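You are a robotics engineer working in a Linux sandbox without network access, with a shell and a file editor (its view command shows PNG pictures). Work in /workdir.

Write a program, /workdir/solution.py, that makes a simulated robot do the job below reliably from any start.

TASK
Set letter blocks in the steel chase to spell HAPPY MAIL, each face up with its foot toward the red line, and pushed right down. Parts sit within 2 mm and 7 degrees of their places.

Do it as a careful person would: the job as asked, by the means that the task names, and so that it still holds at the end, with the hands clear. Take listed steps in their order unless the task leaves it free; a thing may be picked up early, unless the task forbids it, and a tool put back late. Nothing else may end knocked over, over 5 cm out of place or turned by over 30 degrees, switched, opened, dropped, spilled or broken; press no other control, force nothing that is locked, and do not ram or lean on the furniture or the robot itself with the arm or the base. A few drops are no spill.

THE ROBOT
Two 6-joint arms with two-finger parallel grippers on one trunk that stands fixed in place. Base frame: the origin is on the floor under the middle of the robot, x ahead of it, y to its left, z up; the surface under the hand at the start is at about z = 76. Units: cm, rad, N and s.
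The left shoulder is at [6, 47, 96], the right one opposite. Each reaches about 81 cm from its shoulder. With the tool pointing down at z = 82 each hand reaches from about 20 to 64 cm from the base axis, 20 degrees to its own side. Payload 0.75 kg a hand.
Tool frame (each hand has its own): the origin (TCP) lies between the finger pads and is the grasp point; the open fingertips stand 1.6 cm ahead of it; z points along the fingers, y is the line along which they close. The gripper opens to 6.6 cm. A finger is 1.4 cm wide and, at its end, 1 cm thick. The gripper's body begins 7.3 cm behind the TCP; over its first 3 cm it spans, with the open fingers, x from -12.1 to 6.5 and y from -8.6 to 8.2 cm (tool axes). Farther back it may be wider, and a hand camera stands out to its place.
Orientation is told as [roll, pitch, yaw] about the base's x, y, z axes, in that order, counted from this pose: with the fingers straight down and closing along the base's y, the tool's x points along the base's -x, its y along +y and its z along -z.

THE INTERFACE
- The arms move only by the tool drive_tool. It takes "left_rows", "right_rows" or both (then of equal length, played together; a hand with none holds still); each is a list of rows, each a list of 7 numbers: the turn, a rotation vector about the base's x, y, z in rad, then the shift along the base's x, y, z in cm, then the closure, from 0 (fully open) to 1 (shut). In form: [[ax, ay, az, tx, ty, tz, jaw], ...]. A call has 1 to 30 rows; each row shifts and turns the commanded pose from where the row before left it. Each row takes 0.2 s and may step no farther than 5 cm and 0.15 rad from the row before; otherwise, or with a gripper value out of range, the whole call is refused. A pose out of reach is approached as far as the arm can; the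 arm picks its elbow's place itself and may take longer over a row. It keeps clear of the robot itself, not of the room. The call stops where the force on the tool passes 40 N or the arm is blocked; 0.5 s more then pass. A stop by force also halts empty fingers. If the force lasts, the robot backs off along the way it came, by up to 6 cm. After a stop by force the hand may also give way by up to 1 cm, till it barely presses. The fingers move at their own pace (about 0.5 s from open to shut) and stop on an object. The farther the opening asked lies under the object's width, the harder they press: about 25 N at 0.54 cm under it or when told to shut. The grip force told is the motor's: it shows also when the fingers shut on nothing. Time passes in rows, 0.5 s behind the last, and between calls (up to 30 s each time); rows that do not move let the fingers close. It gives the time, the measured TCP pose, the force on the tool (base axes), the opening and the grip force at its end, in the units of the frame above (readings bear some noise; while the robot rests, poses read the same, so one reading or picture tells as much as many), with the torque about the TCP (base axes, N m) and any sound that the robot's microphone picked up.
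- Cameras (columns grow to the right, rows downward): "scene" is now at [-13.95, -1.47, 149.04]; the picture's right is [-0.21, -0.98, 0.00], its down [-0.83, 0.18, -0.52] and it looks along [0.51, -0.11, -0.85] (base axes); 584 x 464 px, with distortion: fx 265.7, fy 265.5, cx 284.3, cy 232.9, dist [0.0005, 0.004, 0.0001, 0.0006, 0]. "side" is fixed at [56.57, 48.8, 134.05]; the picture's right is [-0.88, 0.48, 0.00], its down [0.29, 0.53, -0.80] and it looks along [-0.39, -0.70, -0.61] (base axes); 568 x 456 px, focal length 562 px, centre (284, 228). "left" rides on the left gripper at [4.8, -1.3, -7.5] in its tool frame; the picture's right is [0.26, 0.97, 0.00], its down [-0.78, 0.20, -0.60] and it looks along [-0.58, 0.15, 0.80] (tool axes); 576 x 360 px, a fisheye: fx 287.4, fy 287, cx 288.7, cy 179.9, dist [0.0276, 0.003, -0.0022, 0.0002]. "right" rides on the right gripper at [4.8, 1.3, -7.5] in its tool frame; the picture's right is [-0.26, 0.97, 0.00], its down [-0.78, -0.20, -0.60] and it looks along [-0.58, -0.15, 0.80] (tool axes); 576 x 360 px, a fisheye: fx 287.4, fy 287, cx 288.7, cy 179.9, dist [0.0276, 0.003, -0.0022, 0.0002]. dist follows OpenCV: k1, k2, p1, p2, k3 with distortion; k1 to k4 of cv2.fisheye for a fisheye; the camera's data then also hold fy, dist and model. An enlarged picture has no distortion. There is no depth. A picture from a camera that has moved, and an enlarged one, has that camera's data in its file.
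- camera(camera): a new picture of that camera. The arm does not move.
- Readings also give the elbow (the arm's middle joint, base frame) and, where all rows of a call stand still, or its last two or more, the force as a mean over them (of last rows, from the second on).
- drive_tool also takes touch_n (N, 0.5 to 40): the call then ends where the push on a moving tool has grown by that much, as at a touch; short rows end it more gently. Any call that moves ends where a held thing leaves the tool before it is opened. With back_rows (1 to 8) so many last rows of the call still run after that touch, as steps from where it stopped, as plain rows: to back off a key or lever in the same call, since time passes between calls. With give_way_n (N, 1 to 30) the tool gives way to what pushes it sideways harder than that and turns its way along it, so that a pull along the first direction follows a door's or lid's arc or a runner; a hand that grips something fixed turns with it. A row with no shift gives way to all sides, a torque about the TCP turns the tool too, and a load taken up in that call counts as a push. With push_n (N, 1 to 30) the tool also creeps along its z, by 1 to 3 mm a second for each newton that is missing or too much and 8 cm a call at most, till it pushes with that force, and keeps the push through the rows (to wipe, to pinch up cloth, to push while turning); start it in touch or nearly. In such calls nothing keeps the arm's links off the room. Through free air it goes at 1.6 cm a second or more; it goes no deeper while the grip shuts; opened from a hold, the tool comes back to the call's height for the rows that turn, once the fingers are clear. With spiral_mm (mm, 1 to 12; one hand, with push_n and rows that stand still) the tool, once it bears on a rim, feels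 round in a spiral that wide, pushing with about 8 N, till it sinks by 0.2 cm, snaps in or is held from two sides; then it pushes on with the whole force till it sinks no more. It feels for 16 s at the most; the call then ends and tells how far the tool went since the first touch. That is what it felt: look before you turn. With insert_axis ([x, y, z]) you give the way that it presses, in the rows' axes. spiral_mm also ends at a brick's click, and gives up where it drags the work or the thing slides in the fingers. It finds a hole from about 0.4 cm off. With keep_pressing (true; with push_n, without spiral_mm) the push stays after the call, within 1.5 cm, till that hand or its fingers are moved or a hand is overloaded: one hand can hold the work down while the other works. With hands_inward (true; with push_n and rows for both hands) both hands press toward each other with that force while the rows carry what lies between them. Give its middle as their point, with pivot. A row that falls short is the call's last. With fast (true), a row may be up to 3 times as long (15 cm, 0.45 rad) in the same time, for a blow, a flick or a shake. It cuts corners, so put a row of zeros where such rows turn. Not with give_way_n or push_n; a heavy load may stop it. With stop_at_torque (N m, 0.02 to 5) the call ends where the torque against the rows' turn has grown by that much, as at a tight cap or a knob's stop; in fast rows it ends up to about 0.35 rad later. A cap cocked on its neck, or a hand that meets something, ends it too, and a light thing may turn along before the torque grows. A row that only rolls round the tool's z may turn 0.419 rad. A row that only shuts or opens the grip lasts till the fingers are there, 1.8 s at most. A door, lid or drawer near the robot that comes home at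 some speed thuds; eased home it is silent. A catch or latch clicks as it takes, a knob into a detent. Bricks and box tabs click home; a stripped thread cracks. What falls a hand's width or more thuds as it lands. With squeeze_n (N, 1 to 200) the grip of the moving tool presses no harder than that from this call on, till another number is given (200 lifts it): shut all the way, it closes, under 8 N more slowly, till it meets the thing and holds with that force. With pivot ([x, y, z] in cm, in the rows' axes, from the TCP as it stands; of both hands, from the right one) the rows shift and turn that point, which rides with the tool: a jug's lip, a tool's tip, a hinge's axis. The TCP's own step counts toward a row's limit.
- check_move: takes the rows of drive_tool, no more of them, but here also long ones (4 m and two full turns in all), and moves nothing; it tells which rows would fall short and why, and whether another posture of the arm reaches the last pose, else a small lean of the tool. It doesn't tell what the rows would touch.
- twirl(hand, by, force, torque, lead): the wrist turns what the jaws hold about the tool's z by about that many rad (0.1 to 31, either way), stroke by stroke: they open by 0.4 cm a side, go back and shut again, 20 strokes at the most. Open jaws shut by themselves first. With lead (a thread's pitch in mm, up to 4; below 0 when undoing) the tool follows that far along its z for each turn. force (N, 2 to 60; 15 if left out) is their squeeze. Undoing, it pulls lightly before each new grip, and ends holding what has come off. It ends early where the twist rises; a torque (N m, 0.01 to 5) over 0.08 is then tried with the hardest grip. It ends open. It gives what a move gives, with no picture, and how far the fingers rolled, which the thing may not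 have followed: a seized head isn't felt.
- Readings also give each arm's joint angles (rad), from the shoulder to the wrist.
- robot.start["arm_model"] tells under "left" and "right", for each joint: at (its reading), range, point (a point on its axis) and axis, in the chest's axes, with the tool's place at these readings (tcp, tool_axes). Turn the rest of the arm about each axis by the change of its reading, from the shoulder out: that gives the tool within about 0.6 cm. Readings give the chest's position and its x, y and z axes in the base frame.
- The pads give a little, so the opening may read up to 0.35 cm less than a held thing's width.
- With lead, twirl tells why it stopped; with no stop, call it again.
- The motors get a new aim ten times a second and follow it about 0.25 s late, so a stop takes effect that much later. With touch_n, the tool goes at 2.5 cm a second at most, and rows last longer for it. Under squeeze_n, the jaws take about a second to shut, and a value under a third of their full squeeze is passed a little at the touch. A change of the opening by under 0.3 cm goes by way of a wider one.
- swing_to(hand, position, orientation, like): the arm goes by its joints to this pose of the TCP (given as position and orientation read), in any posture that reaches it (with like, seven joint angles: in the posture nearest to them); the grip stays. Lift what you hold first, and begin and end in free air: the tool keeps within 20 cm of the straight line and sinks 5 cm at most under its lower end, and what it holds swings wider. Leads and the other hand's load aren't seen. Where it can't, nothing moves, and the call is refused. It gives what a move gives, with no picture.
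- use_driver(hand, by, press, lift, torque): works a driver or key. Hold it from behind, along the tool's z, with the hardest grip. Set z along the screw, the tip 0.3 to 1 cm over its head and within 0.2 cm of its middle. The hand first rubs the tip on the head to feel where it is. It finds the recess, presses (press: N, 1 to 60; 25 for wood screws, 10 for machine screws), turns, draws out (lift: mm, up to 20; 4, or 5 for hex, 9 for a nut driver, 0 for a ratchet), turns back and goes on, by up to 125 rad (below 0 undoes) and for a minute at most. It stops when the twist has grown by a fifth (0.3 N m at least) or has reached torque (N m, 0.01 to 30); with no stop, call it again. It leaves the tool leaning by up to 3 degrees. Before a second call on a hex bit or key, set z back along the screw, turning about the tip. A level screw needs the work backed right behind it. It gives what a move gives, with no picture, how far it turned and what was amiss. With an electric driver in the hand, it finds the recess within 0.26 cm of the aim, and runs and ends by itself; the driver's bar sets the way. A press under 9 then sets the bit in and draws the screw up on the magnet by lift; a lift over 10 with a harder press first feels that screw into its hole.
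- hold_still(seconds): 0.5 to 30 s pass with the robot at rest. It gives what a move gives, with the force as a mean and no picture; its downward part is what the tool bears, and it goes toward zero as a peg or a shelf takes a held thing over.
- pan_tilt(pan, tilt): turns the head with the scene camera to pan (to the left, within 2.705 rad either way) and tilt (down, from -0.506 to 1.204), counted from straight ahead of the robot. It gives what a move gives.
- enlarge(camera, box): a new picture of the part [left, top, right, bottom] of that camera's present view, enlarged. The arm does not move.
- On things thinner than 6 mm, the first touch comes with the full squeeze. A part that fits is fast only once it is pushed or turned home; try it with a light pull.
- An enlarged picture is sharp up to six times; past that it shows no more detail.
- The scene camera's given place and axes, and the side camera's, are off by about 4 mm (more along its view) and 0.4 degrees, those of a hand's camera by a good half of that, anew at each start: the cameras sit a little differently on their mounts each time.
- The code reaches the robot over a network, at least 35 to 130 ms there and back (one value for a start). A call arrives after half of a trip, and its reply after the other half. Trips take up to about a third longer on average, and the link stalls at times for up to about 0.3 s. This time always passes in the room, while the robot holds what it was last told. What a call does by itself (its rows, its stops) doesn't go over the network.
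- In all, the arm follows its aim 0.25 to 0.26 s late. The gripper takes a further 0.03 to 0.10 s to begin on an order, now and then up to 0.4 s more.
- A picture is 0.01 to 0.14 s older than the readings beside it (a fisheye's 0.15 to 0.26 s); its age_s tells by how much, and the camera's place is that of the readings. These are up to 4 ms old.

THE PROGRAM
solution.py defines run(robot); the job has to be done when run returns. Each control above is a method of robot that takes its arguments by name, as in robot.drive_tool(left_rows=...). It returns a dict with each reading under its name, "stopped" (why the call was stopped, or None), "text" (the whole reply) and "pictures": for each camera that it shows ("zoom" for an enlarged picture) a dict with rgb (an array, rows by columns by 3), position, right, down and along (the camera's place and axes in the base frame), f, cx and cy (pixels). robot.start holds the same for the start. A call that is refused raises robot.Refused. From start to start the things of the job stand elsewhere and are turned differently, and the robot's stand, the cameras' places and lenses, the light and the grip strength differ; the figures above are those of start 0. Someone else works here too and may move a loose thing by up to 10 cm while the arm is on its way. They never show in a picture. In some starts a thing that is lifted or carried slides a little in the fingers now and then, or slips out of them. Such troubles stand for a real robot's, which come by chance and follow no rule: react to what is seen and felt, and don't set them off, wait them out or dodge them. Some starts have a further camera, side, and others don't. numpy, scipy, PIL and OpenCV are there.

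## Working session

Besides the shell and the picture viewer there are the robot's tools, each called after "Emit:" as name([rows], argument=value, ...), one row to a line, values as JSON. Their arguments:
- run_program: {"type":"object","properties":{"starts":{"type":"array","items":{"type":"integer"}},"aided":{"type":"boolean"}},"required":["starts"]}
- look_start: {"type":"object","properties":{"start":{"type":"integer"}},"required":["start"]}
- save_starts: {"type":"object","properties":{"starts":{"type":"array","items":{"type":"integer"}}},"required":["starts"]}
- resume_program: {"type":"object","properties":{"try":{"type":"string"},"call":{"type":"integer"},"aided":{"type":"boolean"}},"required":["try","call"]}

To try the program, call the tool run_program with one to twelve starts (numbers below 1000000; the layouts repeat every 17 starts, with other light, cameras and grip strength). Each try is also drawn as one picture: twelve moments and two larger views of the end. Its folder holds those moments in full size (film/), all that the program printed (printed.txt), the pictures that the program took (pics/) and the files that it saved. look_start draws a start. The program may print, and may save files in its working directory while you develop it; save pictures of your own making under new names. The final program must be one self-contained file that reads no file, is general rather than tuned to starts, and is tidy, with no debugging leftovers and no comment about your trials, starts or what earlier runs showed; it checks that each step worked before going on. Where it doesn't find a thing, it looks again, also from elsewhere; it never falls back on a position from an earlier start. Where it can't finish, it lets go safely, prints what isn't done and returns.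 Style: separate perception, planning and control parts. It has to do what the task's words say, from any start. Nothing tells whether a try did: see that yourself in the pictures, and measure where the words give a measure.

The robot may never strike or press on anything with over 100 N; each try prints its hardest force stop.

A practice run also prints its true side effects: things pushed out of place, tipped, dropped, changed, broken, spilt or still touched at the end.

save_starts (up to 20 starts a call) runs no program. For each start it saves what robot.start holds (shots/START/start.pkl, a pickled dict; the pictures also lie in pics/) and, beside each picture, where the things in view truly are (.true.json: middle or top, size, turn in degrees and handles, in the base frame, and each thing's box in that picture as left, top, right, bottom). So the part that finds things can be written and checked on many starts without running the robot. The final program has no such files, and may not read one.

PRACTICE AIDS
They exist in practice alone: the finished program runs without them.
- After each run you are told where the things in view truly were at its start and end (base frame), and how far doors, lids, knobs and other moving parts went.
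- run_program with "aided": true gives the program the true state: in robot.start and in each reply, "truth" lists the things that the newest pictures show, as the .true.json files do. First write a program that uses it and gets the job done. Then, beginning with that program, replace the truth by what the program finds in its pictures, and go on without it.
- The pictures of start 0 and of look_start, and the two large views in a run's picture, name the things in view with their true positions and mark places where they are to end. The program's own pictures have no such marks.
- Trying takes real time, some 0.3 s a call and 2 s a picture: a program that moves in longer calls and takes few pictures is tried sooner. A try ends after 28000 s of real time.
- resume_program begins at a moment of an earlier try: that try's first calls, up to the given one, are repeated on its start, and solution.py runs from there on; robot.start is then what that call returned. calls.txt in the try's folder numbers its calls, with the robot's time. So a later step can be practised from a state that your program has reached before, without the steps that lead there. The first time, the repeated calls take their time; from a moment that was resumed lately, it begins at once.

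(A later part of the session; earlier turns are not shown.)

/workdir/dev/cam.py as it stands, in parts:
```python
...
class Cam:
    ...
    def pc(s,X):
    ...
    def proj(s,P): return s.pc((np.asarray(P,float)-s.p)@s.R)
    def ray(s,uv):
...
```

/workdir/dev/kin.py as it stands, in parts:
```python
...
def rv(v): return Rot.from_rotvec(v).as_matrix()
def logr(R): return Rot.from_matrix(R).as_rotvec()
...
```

View /workdir/pics/a.png

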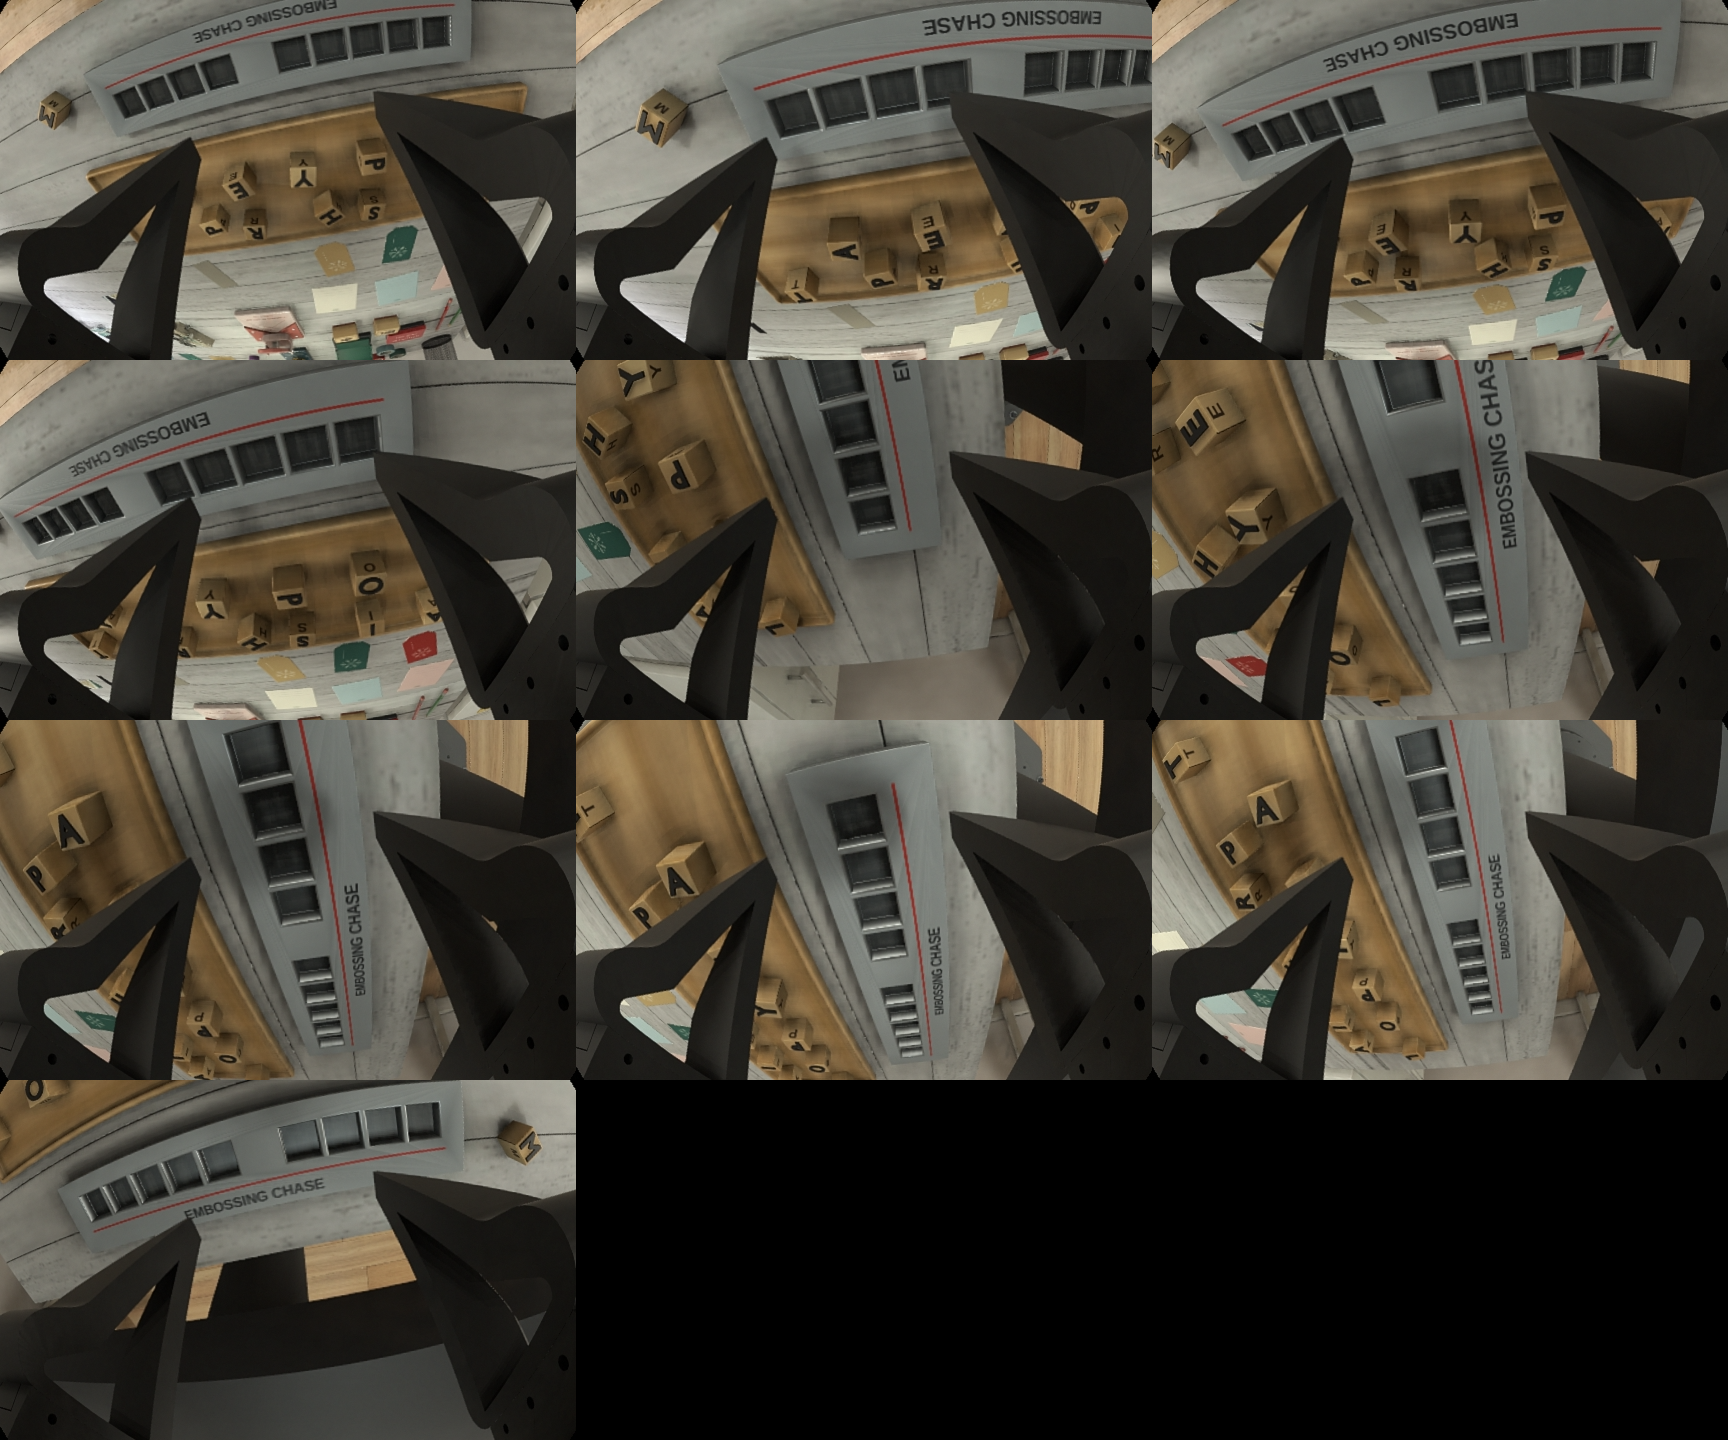

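View /workdir/pics/b.png

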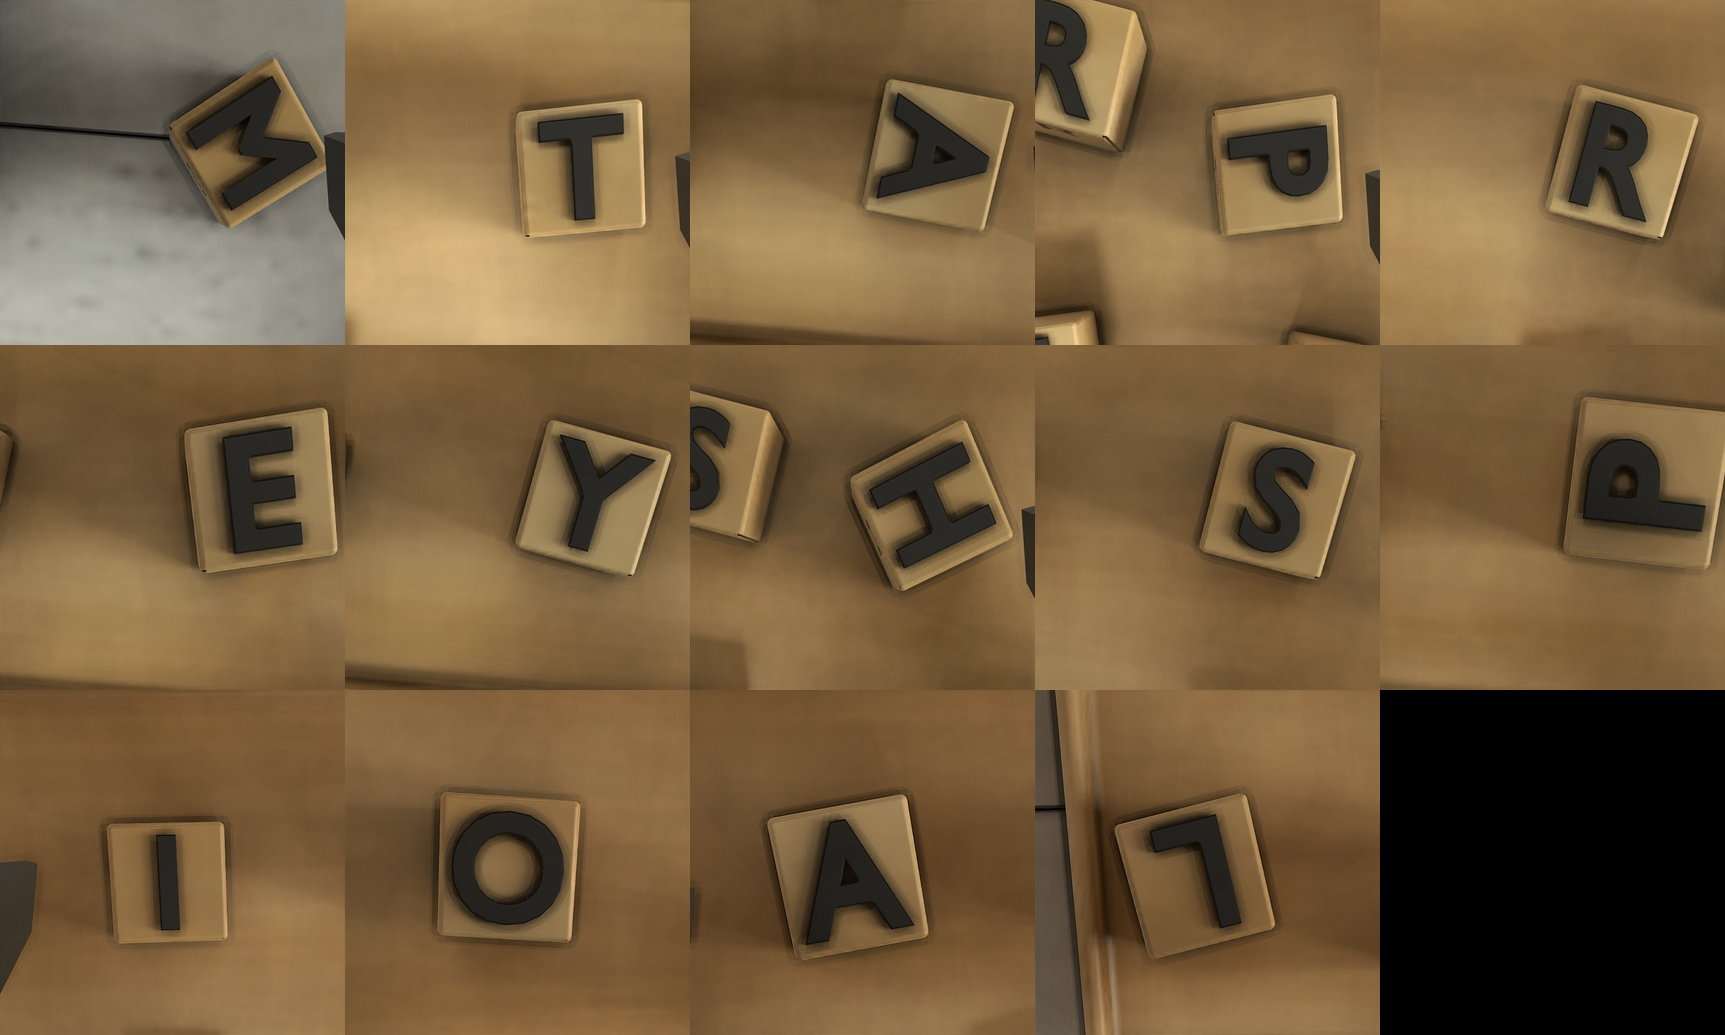

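```bash
cd /workdir; cat > dev/util.py <<'E'
import sys,json,glob,pickle
exec(open('/workdir/dev/kin.py').read()); exec(open('/workdir/dev/cam.py').read())
from PIL import Image
np.set_printoptions(precision=3,suppress=True,linewidth=200)
def loadpic(f):
    d=json.load(open(f[:-4]+'.json')); d['rgb']=np.array(Image.open(f).convert('RGB')); return d
def sheet(ims,cols,name,sc=1):
    ims=[Image.fromarray(p if p.dtype==np.uint8 else np.clip(p,0,255).astype(np.uint8)).convert('RGB') for p in ims]
    ims=[i.resize((int(i.size[0]*sc),int(i.size[1]*sc)),Image.LANCZOS) for i in ims]
    w=max(i.size[0] for i in ims); h=max(i.size[1] for i in ims)
    W=Image.new('RGB',(w*cols,h*((len(ims)+cols-1)//cols)))
    for j,i in enumerate(ims): W.paste(i,((j%cols)*w,(j//cols)*h))
    W.save(name)
E
python3 - <<'E'
exec(open('/workdir/dev/util.py').read())
c=Cam(loadpic('runs/003_start0/pics/001_zoom.png'))
# chase frame: u along reading dir (-y), v up (+x)
s=60
U,V=np.meshgrid(np.arange(-15,15,1/s),np.arange(4,-4,-1/s))
P=np.stack([29.2+V,-9-U,77.4+0*U],-1)
uv=c.proj(P).astype(np.float32)
im=cv2.remap(c.rgb,uv[...,0],uv[...,1],cv2.INTER_CUBIC)
for k in range(0,im.shape[1],s): im[:8,k]=255,255,0
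for k in range(0,im.shape[0],s): im[k,:8]=255,255,0
log,st=pickle.load(open('runs/005_start14/log.pkl','rb'))
z=[l[3]['rgb'] for l in log if l[0]=='chasez']
sheet([im],1,'pics/a.png')
sheet([z[1],z[5],z[7],z[9]],2,'pics/b.png',1.4)
E
```

```text
(no output)
```

View /workdir/pics/a.png

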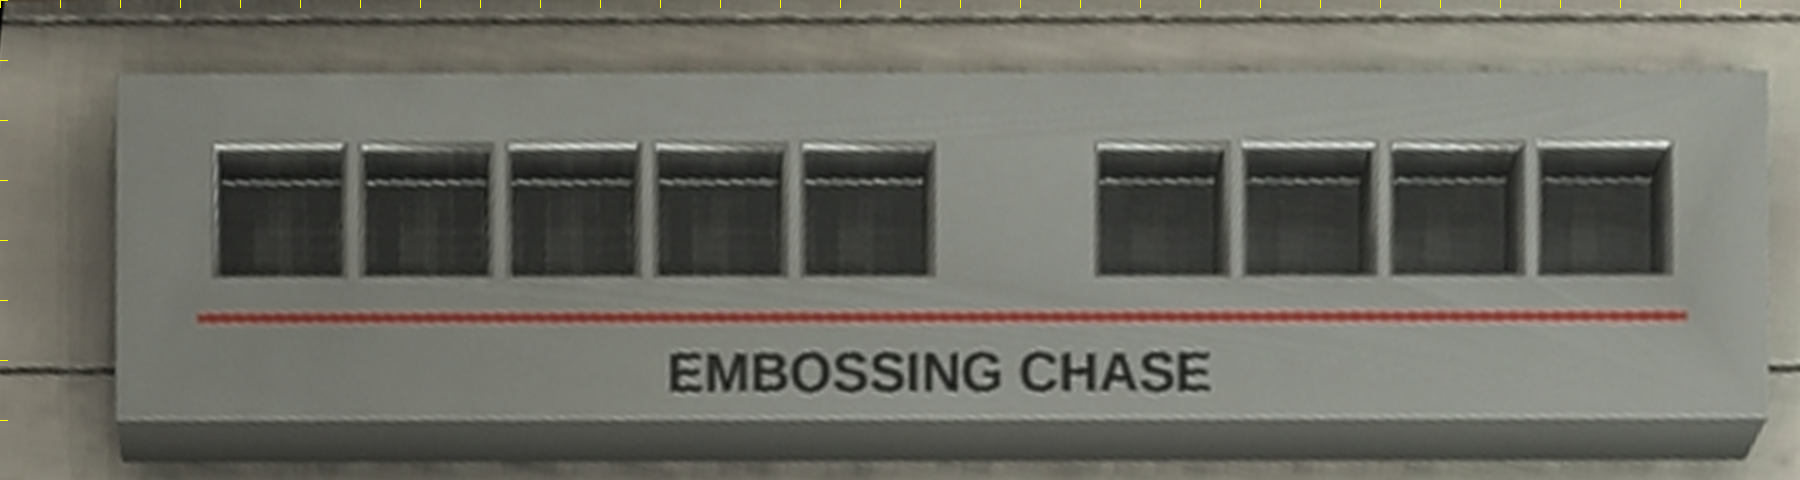

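View /workdir/pics/b.png

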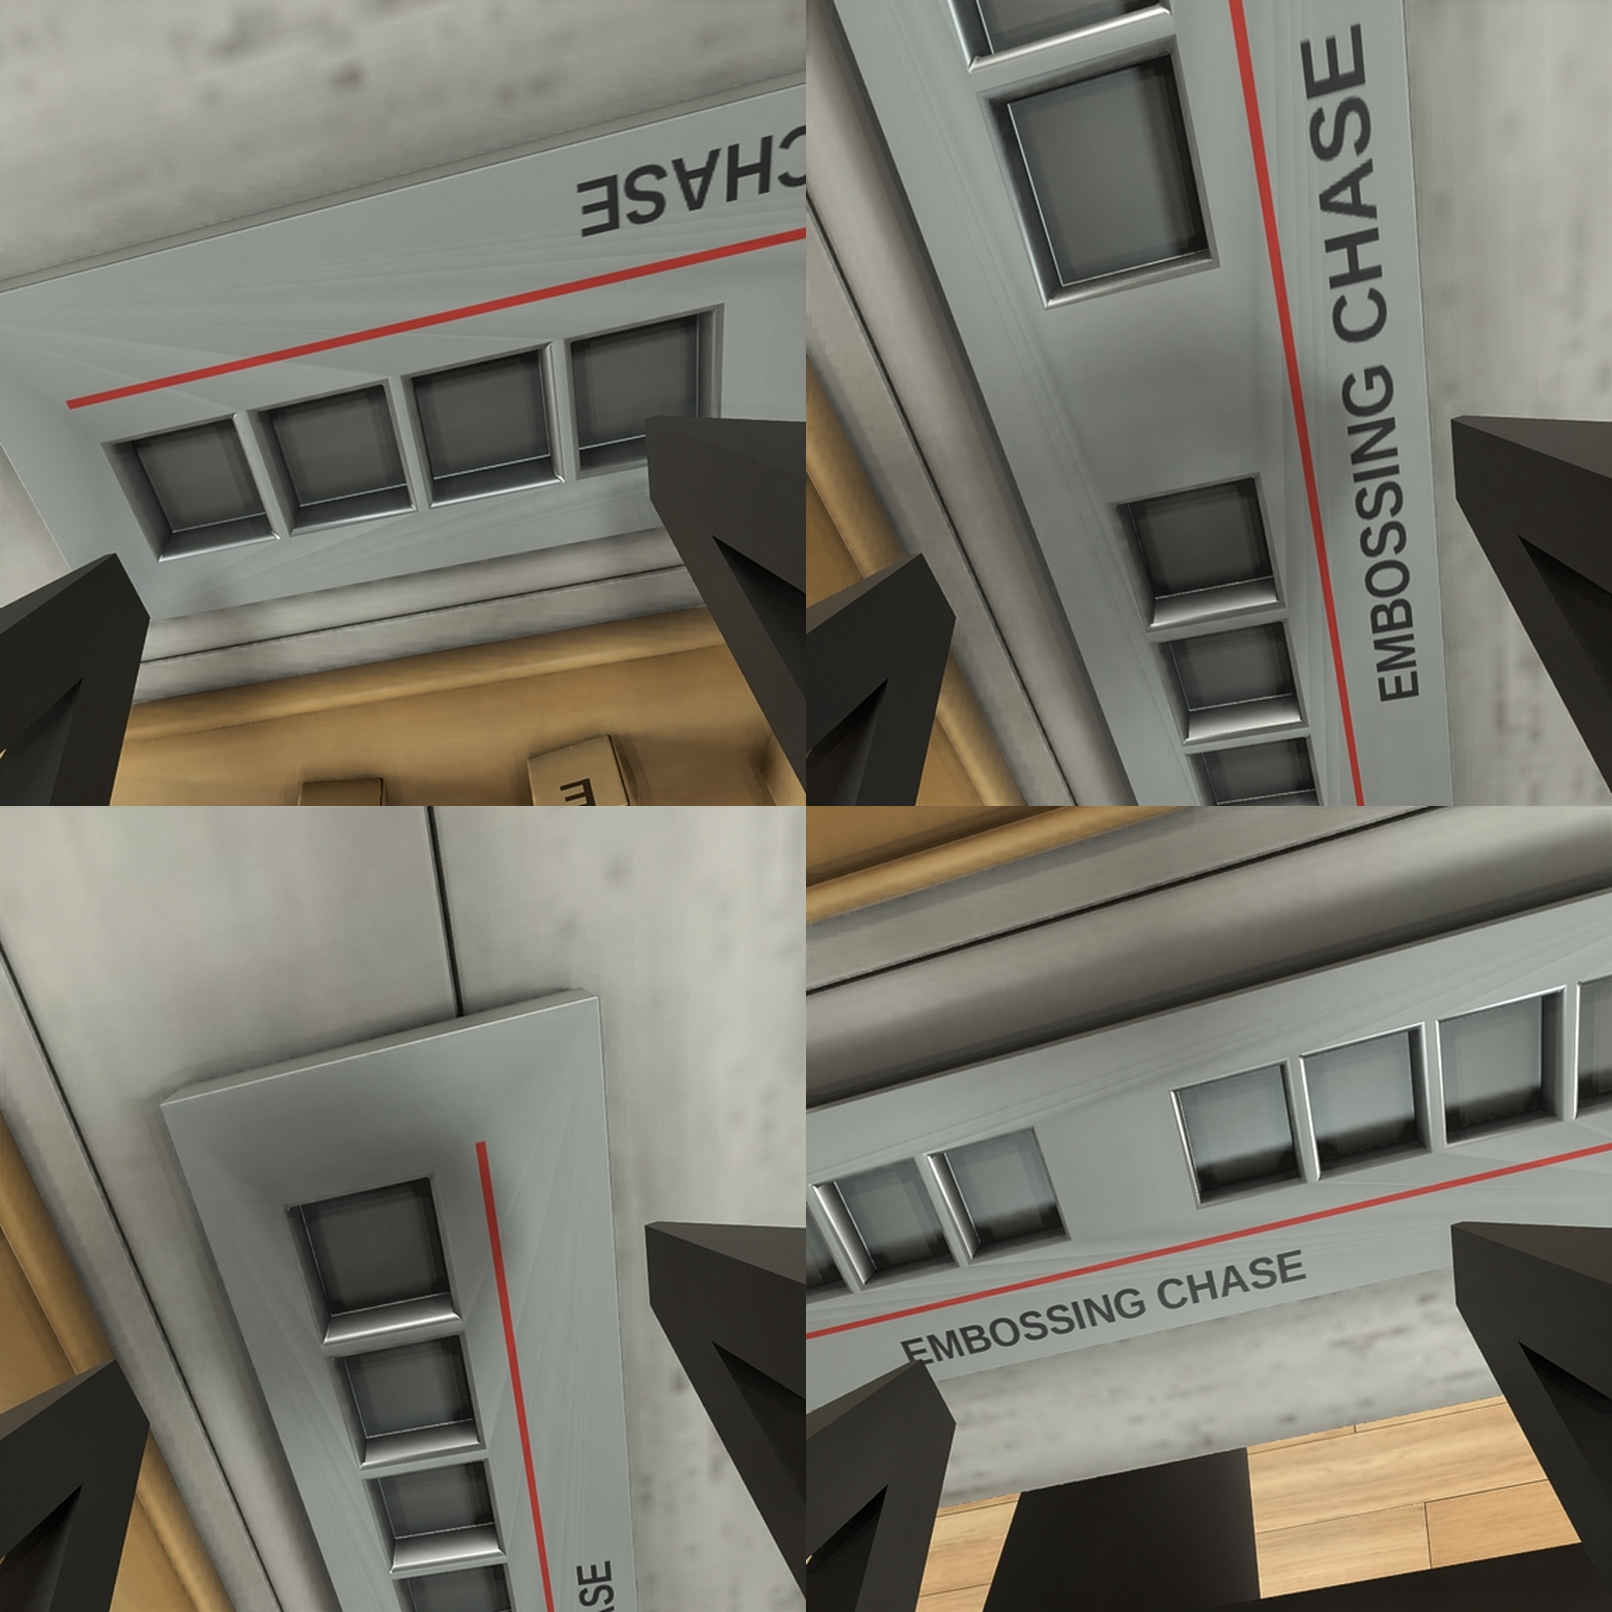

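```bash
cd /workdir; cat > dev/fit0.py <<'E'
exec(open('/workdir/dev/util.py').read())
from scipy.ndimage import map_coordinates, gaussian_filter
PU=(np.array([0,1,2,3,4,6,7,8,9])-4.5)*2.45; PV=0.6
def seg(a,b,step,m=0.0):
    a=np.array(a,float);b=np.array(b,float);L=np.linalg.norm(b-a);t=(b-a)/L
    n=max(1,int((L-2*m)/step)); s=m+(np.arange(n)+.5)/n*(L-2*m)
    return a+s[:,None]*t,np.tile(t,(n,1))
def rect(cx,cy,hx,hy,z,step,m=0.1):
    c=[(cx-hx,cy-hy,z),(cx+hx,cy-hy,z),(cx+hx,cy+hy,z),(cx-hx,cy+hy,z)]
    o=[seg(c[i],c[(i+1)%4],step,m) for i in range(4)]
    return np.vstack([x[0] for x in o]),np.vstack([x[1] for x in o])
def samp(im,uv): return map_coordinates(im,[uv[...,1],uv[...,0]],order=1,mode='nearest')
def chan(c):
    a=c.rgb.astype(float)+8; g=np.log(a.mean(-1)); return g,np.log(a[...,0]/a[...,1])
def coarse(c,R,t,n=20000,sr=0.05,stt=0.5):
    # R,t object in camera
    g,red=chan(c); g=gaussian_filter(g,1.5); red=gaussian_filter(red,1.5)
    U,V=np.meshgrid(np.arange(-13.4,13.5,0.245),np.arange(-0.9,2.7,0.5)); U=U.ravel();V=V.ravel()
    y=1.0-((np.abs(U[:,None]-PU).min(1)<1.08)&(np.abs(V-PV)<1.08))
    P=np.c_[U,V,0*U]; L=np.c_[np.arange(-12.3,12.4,0.5),np.full(50,-1.2),np.zeros(50)]
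    rng=np.random.default_rng(0)
    def vis(P):
        u=c.pc(P@R.T+t); ok=(u[:,0]>0)&(u[:,0]<g.shape[1])&(u[:,1]>0)&(u[:,1]<g.shape[0])&((P@R.T+t)[:,2]>0)
        return ok
    k=vis(P); P=P[k];y=y[k]; L=L[vis(L)]
    best=np.zeros(6)
    for it,(n,sc) in enumerate(((6000,1),(2000,.4),(2000,.15),(1000,.06))):
        d=best+rng.normal(0,1,(n,6))*sc*np.array([sr]*3+[stt]*3); d[0]=best
        Rs=Rot.from_rotvec(d[:,:3]).as_matrix()
        pr=lambda P:c.pc(np.einsum('nij,pj->npi',Rs,P@R.T+t)+d[:,None,3:])
        v=samp(g,pr(P)); v-=v.mean(1,keepdims=True); yy=y-y.mean()
        s=(v@yy)/np.linalg.norm(v,axis=1)/np.linalg.norm(yy)
        rr=samp(red,pr(L))-np.maximum(samp(red,pr(L+[0,.35,0])),samp(red,pr(L-[0,.35,0])))
        s=s+np.clip(rr,0,0.3).mean(1)/0.3
        best=d[np.argmax(s)]
    return rv(best[:3])@R, rv(best[:3])@t+best[3:], s.max()
def model():
    o=[rect(0,-1.2,12.42,0.075,0,0.4,0.02)+(1,)]
    o.append(rect(0,0,13.75,2.9,0,0.4)+(0,))
    for u in PU: o.append(rect(u,PV,1.125,1.125,0,0.3,.2)+(0,))
    return np.vstack([x[0] for x in o]),np.vstack([x[1] for x in o]),np.concatenate([[x[2]]*len(x[0]) for x in o])
def refine(c,R,t,M,rads=(4,3,2,1.5,1.5,1.5)):
    P,T,ch=M; ims=[gaussian_filter(x,0.6) for x in chan(c)]
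    dark=cv2.dilate((cv2.morphologyEx((c.rgb.mean(-1)<55).astype(np.uint8),cv2.MORPH_OPEN,np.ones((1,1)))),np.ones((1,1)))
    for rad in rads:
        X=P@R.T+t; u=c.pc(X); tt=c.pc(X+0.01*T@R.T)-u; tt/=np.linalg.norm(tt,axis=1)[:,None]; n=np.c_[-tt[:,1],tt[:,0]]
        H,W=ims[0].shape; ok=(u[:,0]>5)&(u[:,0]<W-5)&(u[:,1]>5)&(u[:,1]<H-5)&(X[:,2]>0)
        s=np.arange(-rad-.5,rad+.51,0.25)
        G=u[:,None,None]+s[None,:,None,None]*n[:,None,None]+np.array([-2,-1,0,1,2])[None,None,:,None]*tt[:,None,None]
        pf=np.where(ch[:,None]==1,samp(ims[1],G).mean(-1),samp(ims[0],G).mean(-1))
        gr=pf[:,4:]-pf[:,:-4]; gr=np.where(ch[:,None]==1,np.maximum(-gr,0),np.abs(gr)); ss=s[2:-2]
        k=gr.argmax(1); mag=gr.max(1); ok&=(k>0)&(k<len(ss)-1)&(mag>0.03); off=ss[k]
        J=np.zeros((len(P),6))
        for j in range(6):
            e=np.zeros(3); e[j%3]=1e-4
            J[:,j]=((c.pc(X+(np.cross(e,X) if j<3 else e))-u)*n).sum(1)/1e-4
        d=np.zeros(6)
        for _ in range(5):
            r=off-J@d; w=ok/(1+(r/(rad*.3))**2)
            d=np.linalg.solve((J*w[:,None]).T@J+1e-3*np.eye(6),(J*w[:,None]).T@off)
        R=rv(d[:3])@R; t=rv(d[:3])@t+d[3:]
    return R,t,ok.sum(),np.median(np.abs(r[ok]))
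def rectify(c,R,t,us,vs,s,z=0):
    U,V=np.meshgrid(np.arange(us[0],us[1],1/s),np.arange(vs[1],vs[0],-1/s))
    uv=c.pc(np.stack([U,V,z+0*U],-1)@R.T+t).astype(np.float32)
    return cv2.remap(c.rgb,uv[...,0],uv[...,1],cv2.INTER_CUBIC)
if __name__=='__main__':
    log,st=pickle.load(open('runs/005_start14/log.pkl','rb'))
    Rw=rv([0,0,-np.pi/2]); tw=np.array([29.2,-9,77.4]); M=model(); out=[];res=[]
    ch=[l for l in log if l[0].startswith('chase')]
    for l in ch:
        c=Cam(l[3])
        if l[0]=='chase':
            R,t=c.R.T@Rw,c.R.T@(tw-c.p); R,t,s=coarse(c,R,t)
        R,t,n,e=refine(c,R,t,M)
        Rc=Rw@R.T; pc=tw-Rc@t; E=Rc@c.R.T
        tcp=np.array(l[2]['right_position'])
        print(l[0],tcp,'%.2f'%s,n,'%.2f'%e,'rot',np.degrees(logr(E)),'cam',pc-c.p,'tcp',pc+E@(tcp-c.p)-tcp)
        res.append((c,R,t))
        if l[0]=='chasez': out.append(rectify(c,R,t,(-14.5,14.5),(-3.3,3.3),30))
    pickle.dump([(R,t) for c,R,t in res],open('dev/chase14.pkl','wb'))
    sheet(out,2,'pics/a.png')
E
time python3 dev/fit0.py
```

```text
chase [30.15 -9.18 88.53] 1.92 373 0.25 rot [ 0.419 -3.546  1.666] cam [-0.503  0.667 -0.429] tcp [-0.018  0.867 -0.125]
chasez [30.15 -9.18 88.53] 1.92 255 0.29 rot [-0.026 -2.772  1.575] cam [-0.293  0.847 -0.365] tcp [ 0.094  0.981 -0.123]
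chase [ 29.77 -17.34  82.51] 1.75 275 0.24 rot [ 0.097 -3.863  2.286] cam [-0.5    0.694 -0.563] tcp [ 0.047  0.903 -0.234]
chasez [ 29.77 -17.34  82.51] 1.75 149 0.25 rot [-0.113 -3.826  2.234] cam [-0.52   0.756 -0.592] tcp [ 0.023  0.933 -0.261]
chase [29.86 -9.52 83.31] 1.80 366 0.23 rot [ 0.502 -3.322  1.989] cam [-0.455  0.657 -0.473] tcp [ 0.006  0.895 -0.191]
chasez [29.86 -9.52 83.31] 1.80 186 0.23 rot [ 0.241 -1.822  1.916] cam [-0.186  0.696 -0.24 ] tcp [ 0.085  0.892 -0.088]
chase [29.83 -2.42 83.2 ] 1.73 366 0.25 rot [ 0.146 -4.193  1.599] cam [-0.689  0.918 -0.644] tcp [-0.123  1.078 -0.277]
chasez [29.83 -2.42 83.2 ] 1.73 178 0.24 rot [ 0.638 -3.706  1.682] cam [-0.628  0.739 -0.546] tcp [-0.122  0.968 -0.233]
chase [29.77 -2.23 83.14] 1.87 146 0.24 rot [ 0.831 -2.593  1.687] cam [-0.59   0.972 -0.36 ] tcp [-0.396  1.117 -0.231]
chasez [29.77 -2.23 83.14] 1.87 191 0.43 rot [ 0.383 -2.599  1.601] cam [-0.583  1.074 -0.326] tcp [-0.379  1.16  -0.236]
chase [29.87 -9.43 80.87] 1.79 237 0.24 rot [ 0.547 -1.999  2.079] cam [-0.441  0.94  -0.311] tcp [-0.345  1.051 -0.229]
chasez [29.87 -9.43 80.87] 1.79 188 0.29 rot [ 0.411 -1.786  2.056] cam [-0.387  0.947 -0.297] tcp [-0.317  1.039 -0.231]
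chase [ 29.61 -17.3   81.33] 1.69 367 0.25 rot [ 0.134 -2.192  2.301] cam [-0.38   0.93  -0.243] tcp [-0.278  0.989 -0.193]
chasez [ 29.61 -17.3   81.33] 1.69 181 0.28 rot [ 0.039 -1.702  2.297] cam [-0.266  0.942 -0.225] tcp [-0.228  0.987 -0.192]
chase [ 29.73 -20.29  81.54] 1.61 389 0.25 rot [ 0.065 -2.406  2.416] cam [-0.361  0.949 -0.26 ] tcp [-0.241  1.002 -0.21 ]
chasez [ 29.73 -20.29  81.54] 1.61 161 0.28 rot [-0.348 -1.715  2.406] cam [-0.207  0.996 -0.191] tcp [-0.176  0.992 -0.19 ]
chase [ 29.61 -17.6   85.08] 1.73 395 0.25 rot [ 0.023 -1.978  2.136] cam [-0.226  0.933 -0.222] tcp [-0.137  0.974 -0.184]
chasez [ 29.61 -17.6   85.08] 1.73 251 0.48 rot [-0.248 -1.773  2.105] cam [-0.155  1.012 -0.217] tcp [-0.09   1.017 -0.206]
chase [ 28.96 -12.24  86.24] 1.79 420 0.26 rot [ 0.332 -2.752  1.925] cam [-0.774  0.748  0.04 ] tcp [-0.45   0.634 -0.179]
chasez [ 28.96 -12.24  86.24] 1.79 249 0.27 rot [ 0.355 -1.218  1.871] cam [-0.318  0.809 -0.143] tcp [-0.197  0.699 -0.238]
real	0m43.100s
user	0m40.411s
sys	0m7.007s
```

View /workdir/pics/a.png

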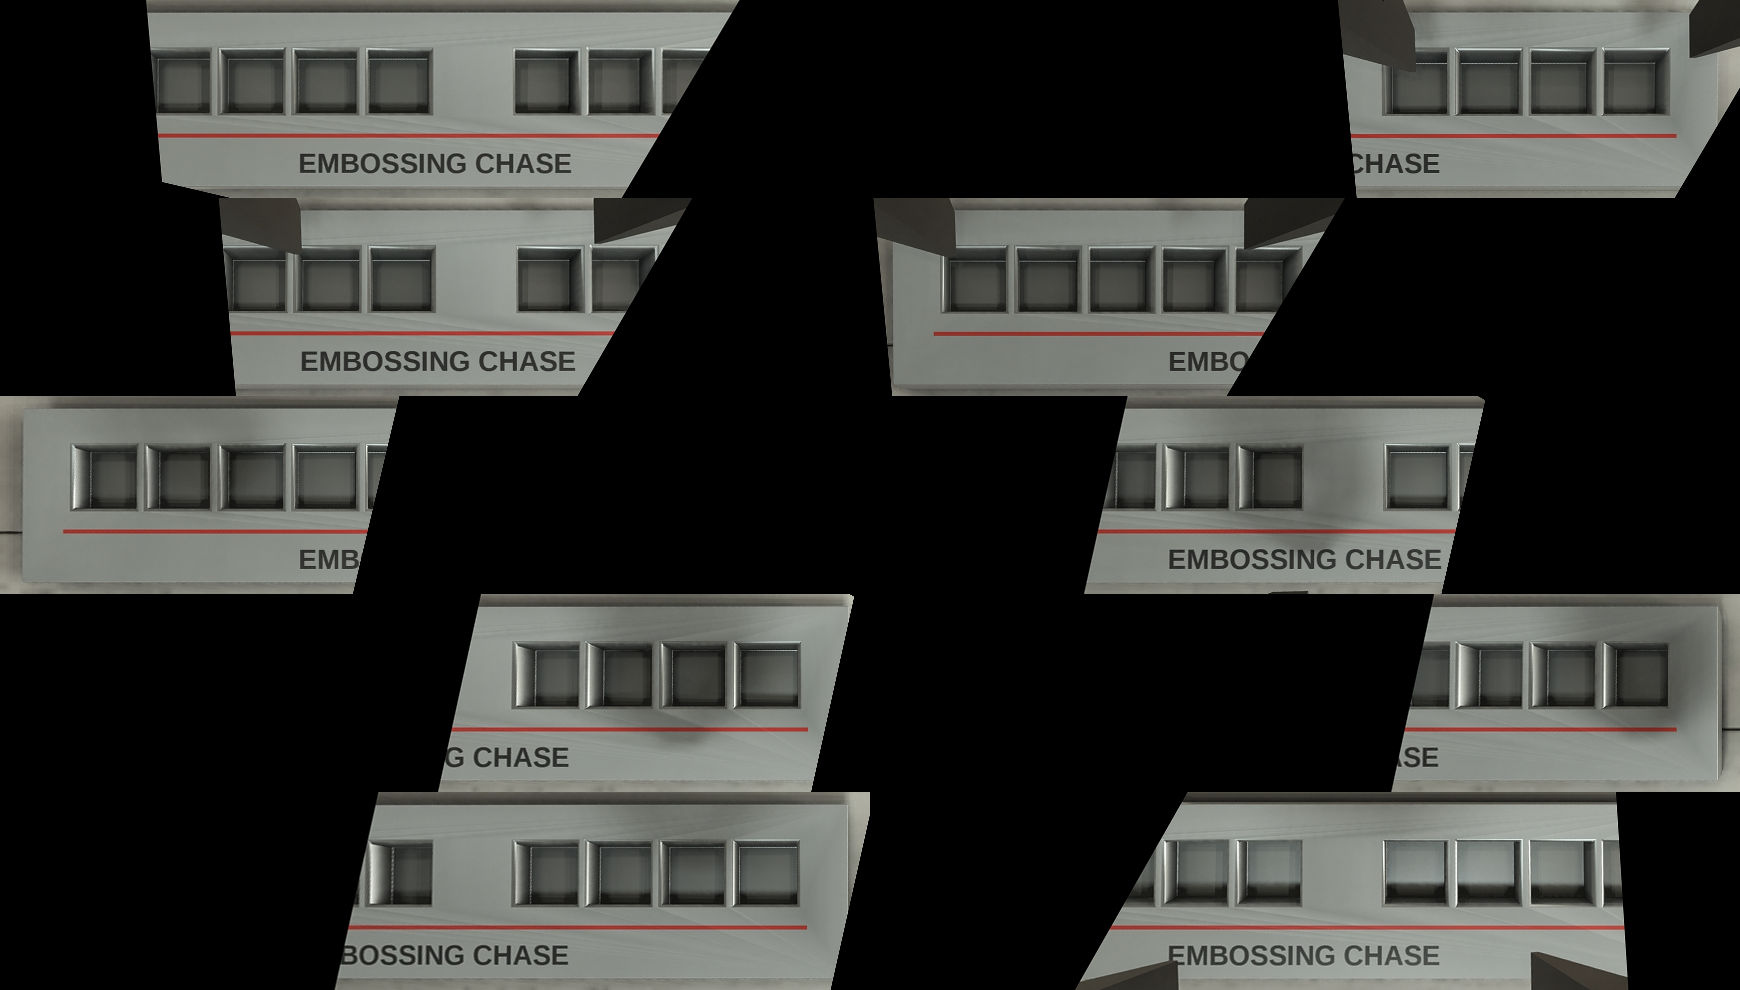

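```bash
cd /workdir; python3 - <<'E'
__name__='x'
exec(open('dev/fit0.py').read())
log,st=pickle.load(open('runs/005_start14/log.pkl','rb'))
ch=[l for l in log if l[0].startswith('chase')]
ps=pickle.load(open('dev/chase14.pkl','rb'))
out=[]
for i,u in ((13,11.025-2.45),(11,3.675),(3,11.025-2.45),(19,3.675)):
    c=Cam(ch[i][3]); R,t=ps[i]
    print('cam in chase',-R.T@t)
    im=rectify(c,R,t,(u-2,u+2),(PV-2.2,PV+1.8),200).copy()
    for k in range(0,800,20):
        L=14 if k%100==0 else 6
        im[440-80-L:440-80+L,k]=255,255,0; im[k,400-L:400+L]=255,255,0
    out.append(im)
sheet(out,2,'pics/a.png')
E
```

```text
cam in chase [12.018 -0.826 11.325]
cam in chase [ 4.113 -0.727 10.843]
cam in chase [ 6.234 -4.59  12.068]
cam in chase [ 3.671  4.302 16.167]
```

View /workdir/pics/a.png

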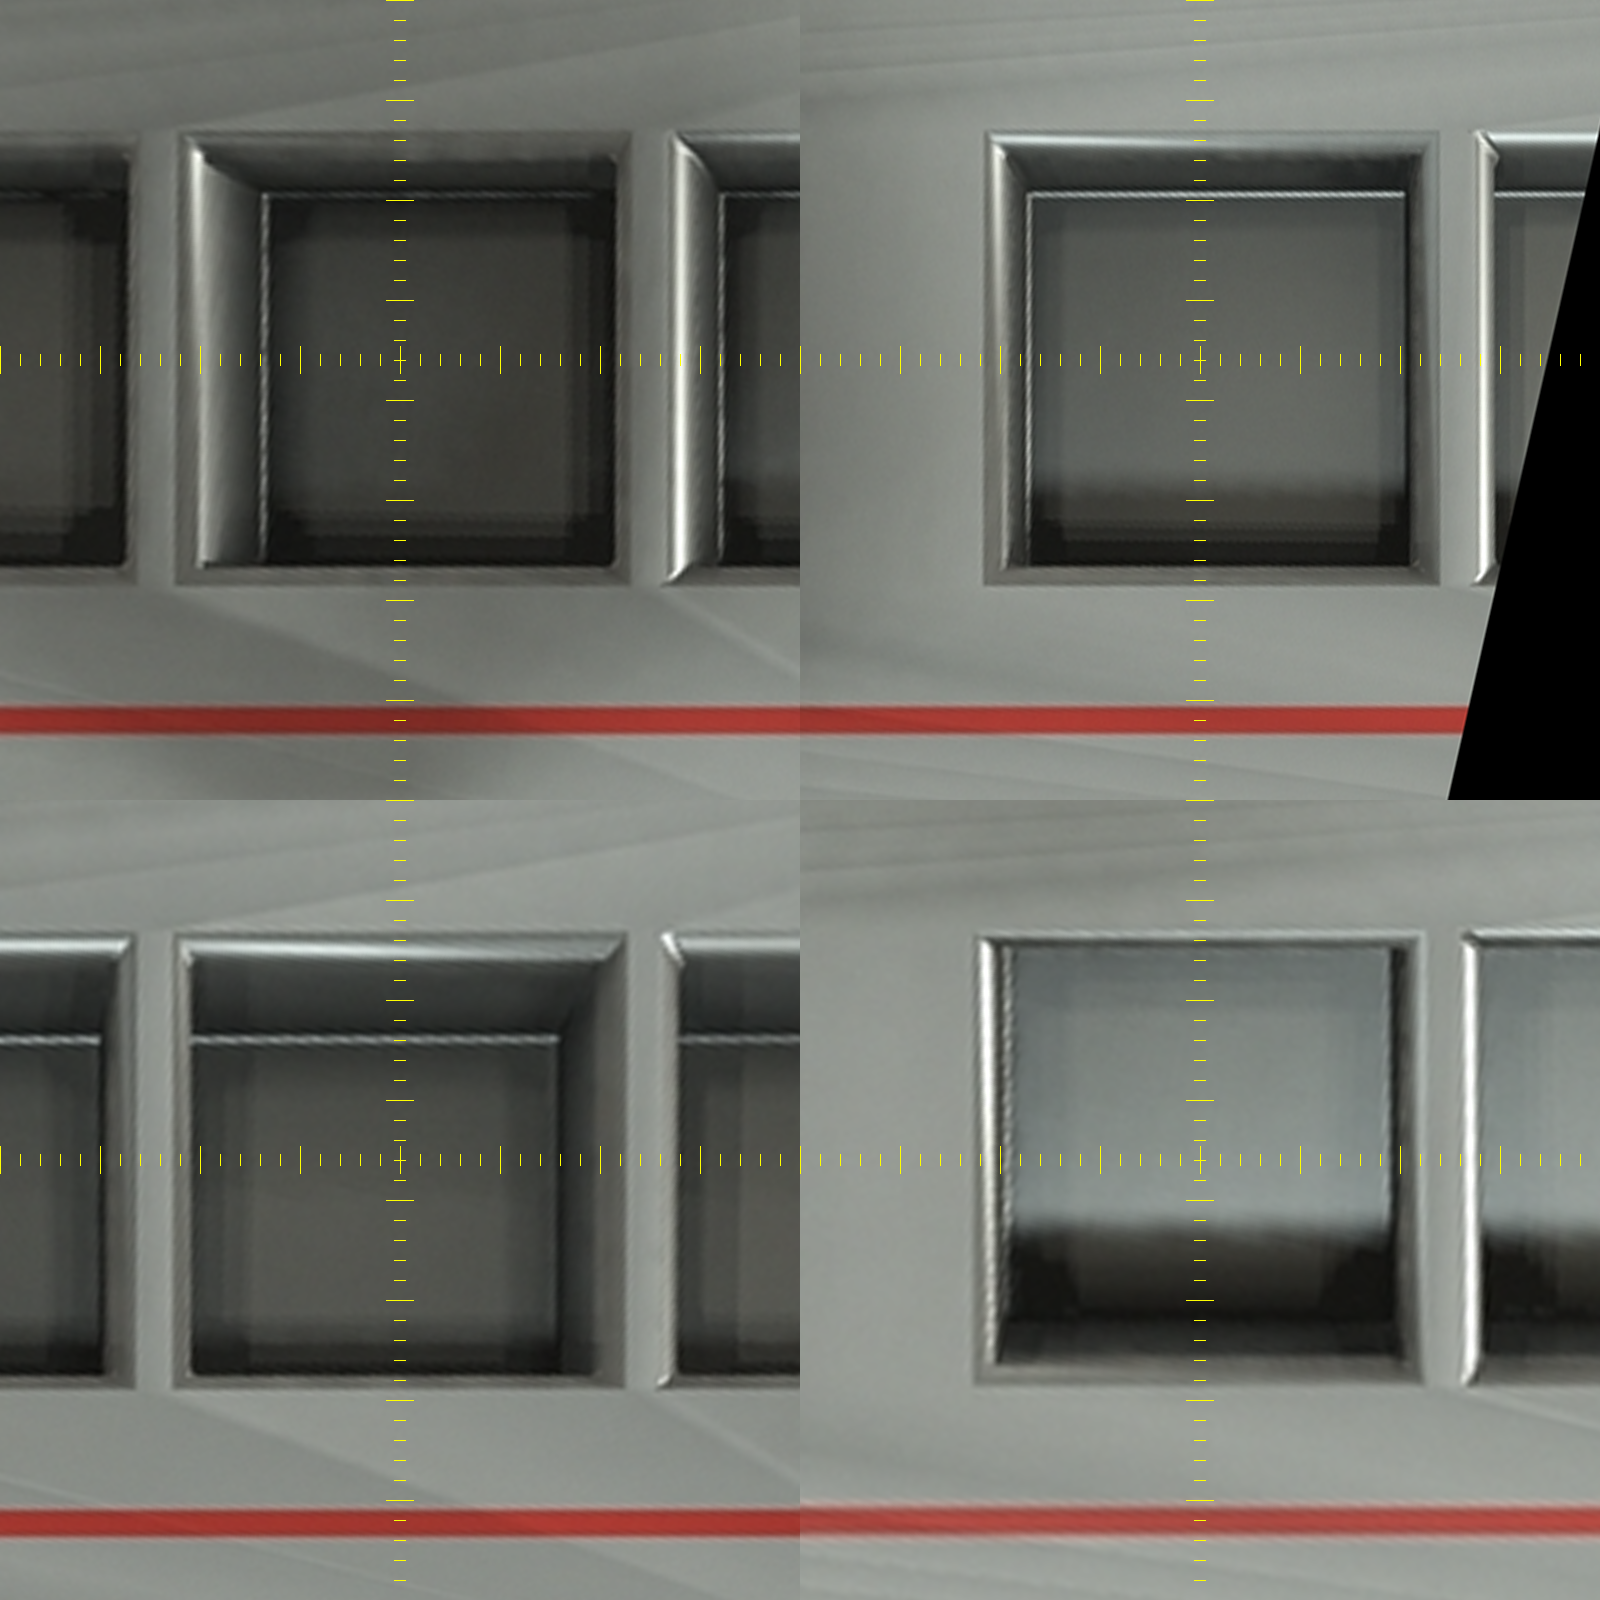

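```bash
cd /workdir; cat > dev/gl0.py <<'E'
__name__='x'
exec(open('dev/fit0.py').read())
from scipy.optimize import minimize
log,st=pickle.load(open('runs/005_start14/log.pkl','rb'))
th={(t['name'],tuple(t['centre'])):t for t in st['truth']}
order=[t for side in('right','left') for (n,c),t in sorted(th.items(),key=lambda kv:kv[0][1][1]) if 'letter' in n and (c[1]>-1)!=(side=='right')]
lz=[l for l in log if l[0].startswith('lz')]
out=[];res=[]
for l,tr in zip(lz,order):
    c=Cam(l[3]); E=rv(np.radians([0.2,-2,2] if l[1]=='right' else [0,0,0]))
    Rc=E@c.R; Rw=rv([0,0,np.radians(tr['yaw'])])
    a=c.rgb.astype(float); g=gaussian_filter(np.log(a[...,0]+5),1.0)
    m=((a[...,0]-a[...,2]<18)&(a.mean(-1)<75)).astype(np.uint8); m=cv2.morphologyEx(m,cv2.MORPH_OPEN,np.ones((7,7)))
    n,lab,stt,cen=cv2.connectedComponentsWithStats(m)
    ok=[i for i in range(1,n) if stt[i,0]>0 and stt[i,0]+stt[i,2]<575 and stt[i,1]>0 and 3000<stt[i,4]<40000]
    i=max(ok,key=lambda i:stt[i,4]); ys,xs=np.nonzero(lab==i)
    R=Rc.T@Rw; d=c.ray(np.c_[xs,ys])@R; xy=d[:,:2]/-d[:,2:]
    h=1.6/(xy[:,1].max()-xy[:,1].min()); mid=(xy.max(0)+xy.min(0))/2*h
    t0=R@np.r_[mid,-h]
    P,T=rect(0,0,1,1,-0.2,0.05,0.2); N=np.c_[T[:,1],-T[:,0],0*T[:,0]]
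    def sc(x,w):
        Rr=R@rv([0,0,x[3]]); t=t0+R@np.r_[x[:2],0]+t0/h*x[2]
        return -np.clip(samp(g,c.pc((P-w*N)@Rr.T+t))-samp(g,c.pc((P+w*N)@Rr.T+t)),-0.05,0.3).mean()
    rng=np.random.default_rng(0); best=None
    X=rng.normal(0,1,(3000,4))*[.06,.06,.4,.04]; X=X[np.argsort([sc(x,0.03) for x in X])[:5]]
    x=min((minimize(sc,x,args=(0.015,),method='Nelder-Mead',options=dict(initial_simplex=x+np.r_[np.zeros((1,4)),np.diag([.01,.01,.05,.01])])) for x in X),key=lambda r:r.fun).x
    Rr=R@rv([0,0,x[3]]); t=t0+R@np.r_[x[:2],0]+t0/h*x[2]
    print(tr['name'],x,'cam',-Rr.T@t)
    im=rectify(c,Rr,t,(-1.2,1.2),(-1.2,1.2),150).copy(); out.append(im); res.append((tr['name'].split()[1].upper(),l[3],Rr,t))
    for k in (30,180,330): im[k,::6]=255,255,0; im[::6,k]=255,255,0
pickle.dump(res,open('dev/top14.pkl','wb'))
sheet(out,5,'pics/a.png')
p=loadpic('runs/003_start0/pics/016_zoom.png')['rgb']
sheet([p[200:420,220:440],lz[3][3]['rgb'][40:260,0:220],lz[7][3]['rgb'][100:320,0:220]],3,'pics/b.png',2.6)
E
python3 dev/gl0.py
```

```text
letter m block [-0.002 -0.012 -0.009 -0.027] cam [ 0.121 -1.679 12.571]
letter t block [-0.019 -0.003 -0.255 -0.008] cam [-1.119 -0.699 12.374]
letter a block [ 0.01   0.021 -0.101 -0.026] cam [ 0.966 -0.936 12.031]
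letter p block [ 0.006 -0.02  -0.266 -0.019] cam [ 0.998 -1.25  12.372]
letter r block [ 0.035 -0.01  -0.07  -0.021] cam [-0.675 -1.09  12.375]
letter e block [ 0.01  -0.008 -0.062 -0.009] cam [-1.174 -0.71  10.951]
letter y block [-0.011 -0.008 -0.16  -0.015] cam [-0.757 -1.137 12.272]
letter h block [ 0.007 -0.024 -0.251 -0.009] cam [ 0.416 -1.422 11.989]
letter s block [ 0.014  0.001 -0.34   0.006] cam [-0.632 -1.008 12.01 ]
letter p block [-0.002  0.003 -0.097 -0.008] cam [-0.981  0.876 10.276]
letter i block [-0.005 -0.009 -0.336  0.01 ] cam [ 0.298  0.025 13.069]
letter o block [ 0.003 -0.004 -0.265  0.013] cam [-0.075 -0.083 11.08 ]
letter a block [-0.004  0.01  -0.082  0.027] cam [ 0.177 -0.18  10.768]
letter l block [ 0.001  0.013 -0.144  0.016] cam [-0.045  0.035 11.253]
```

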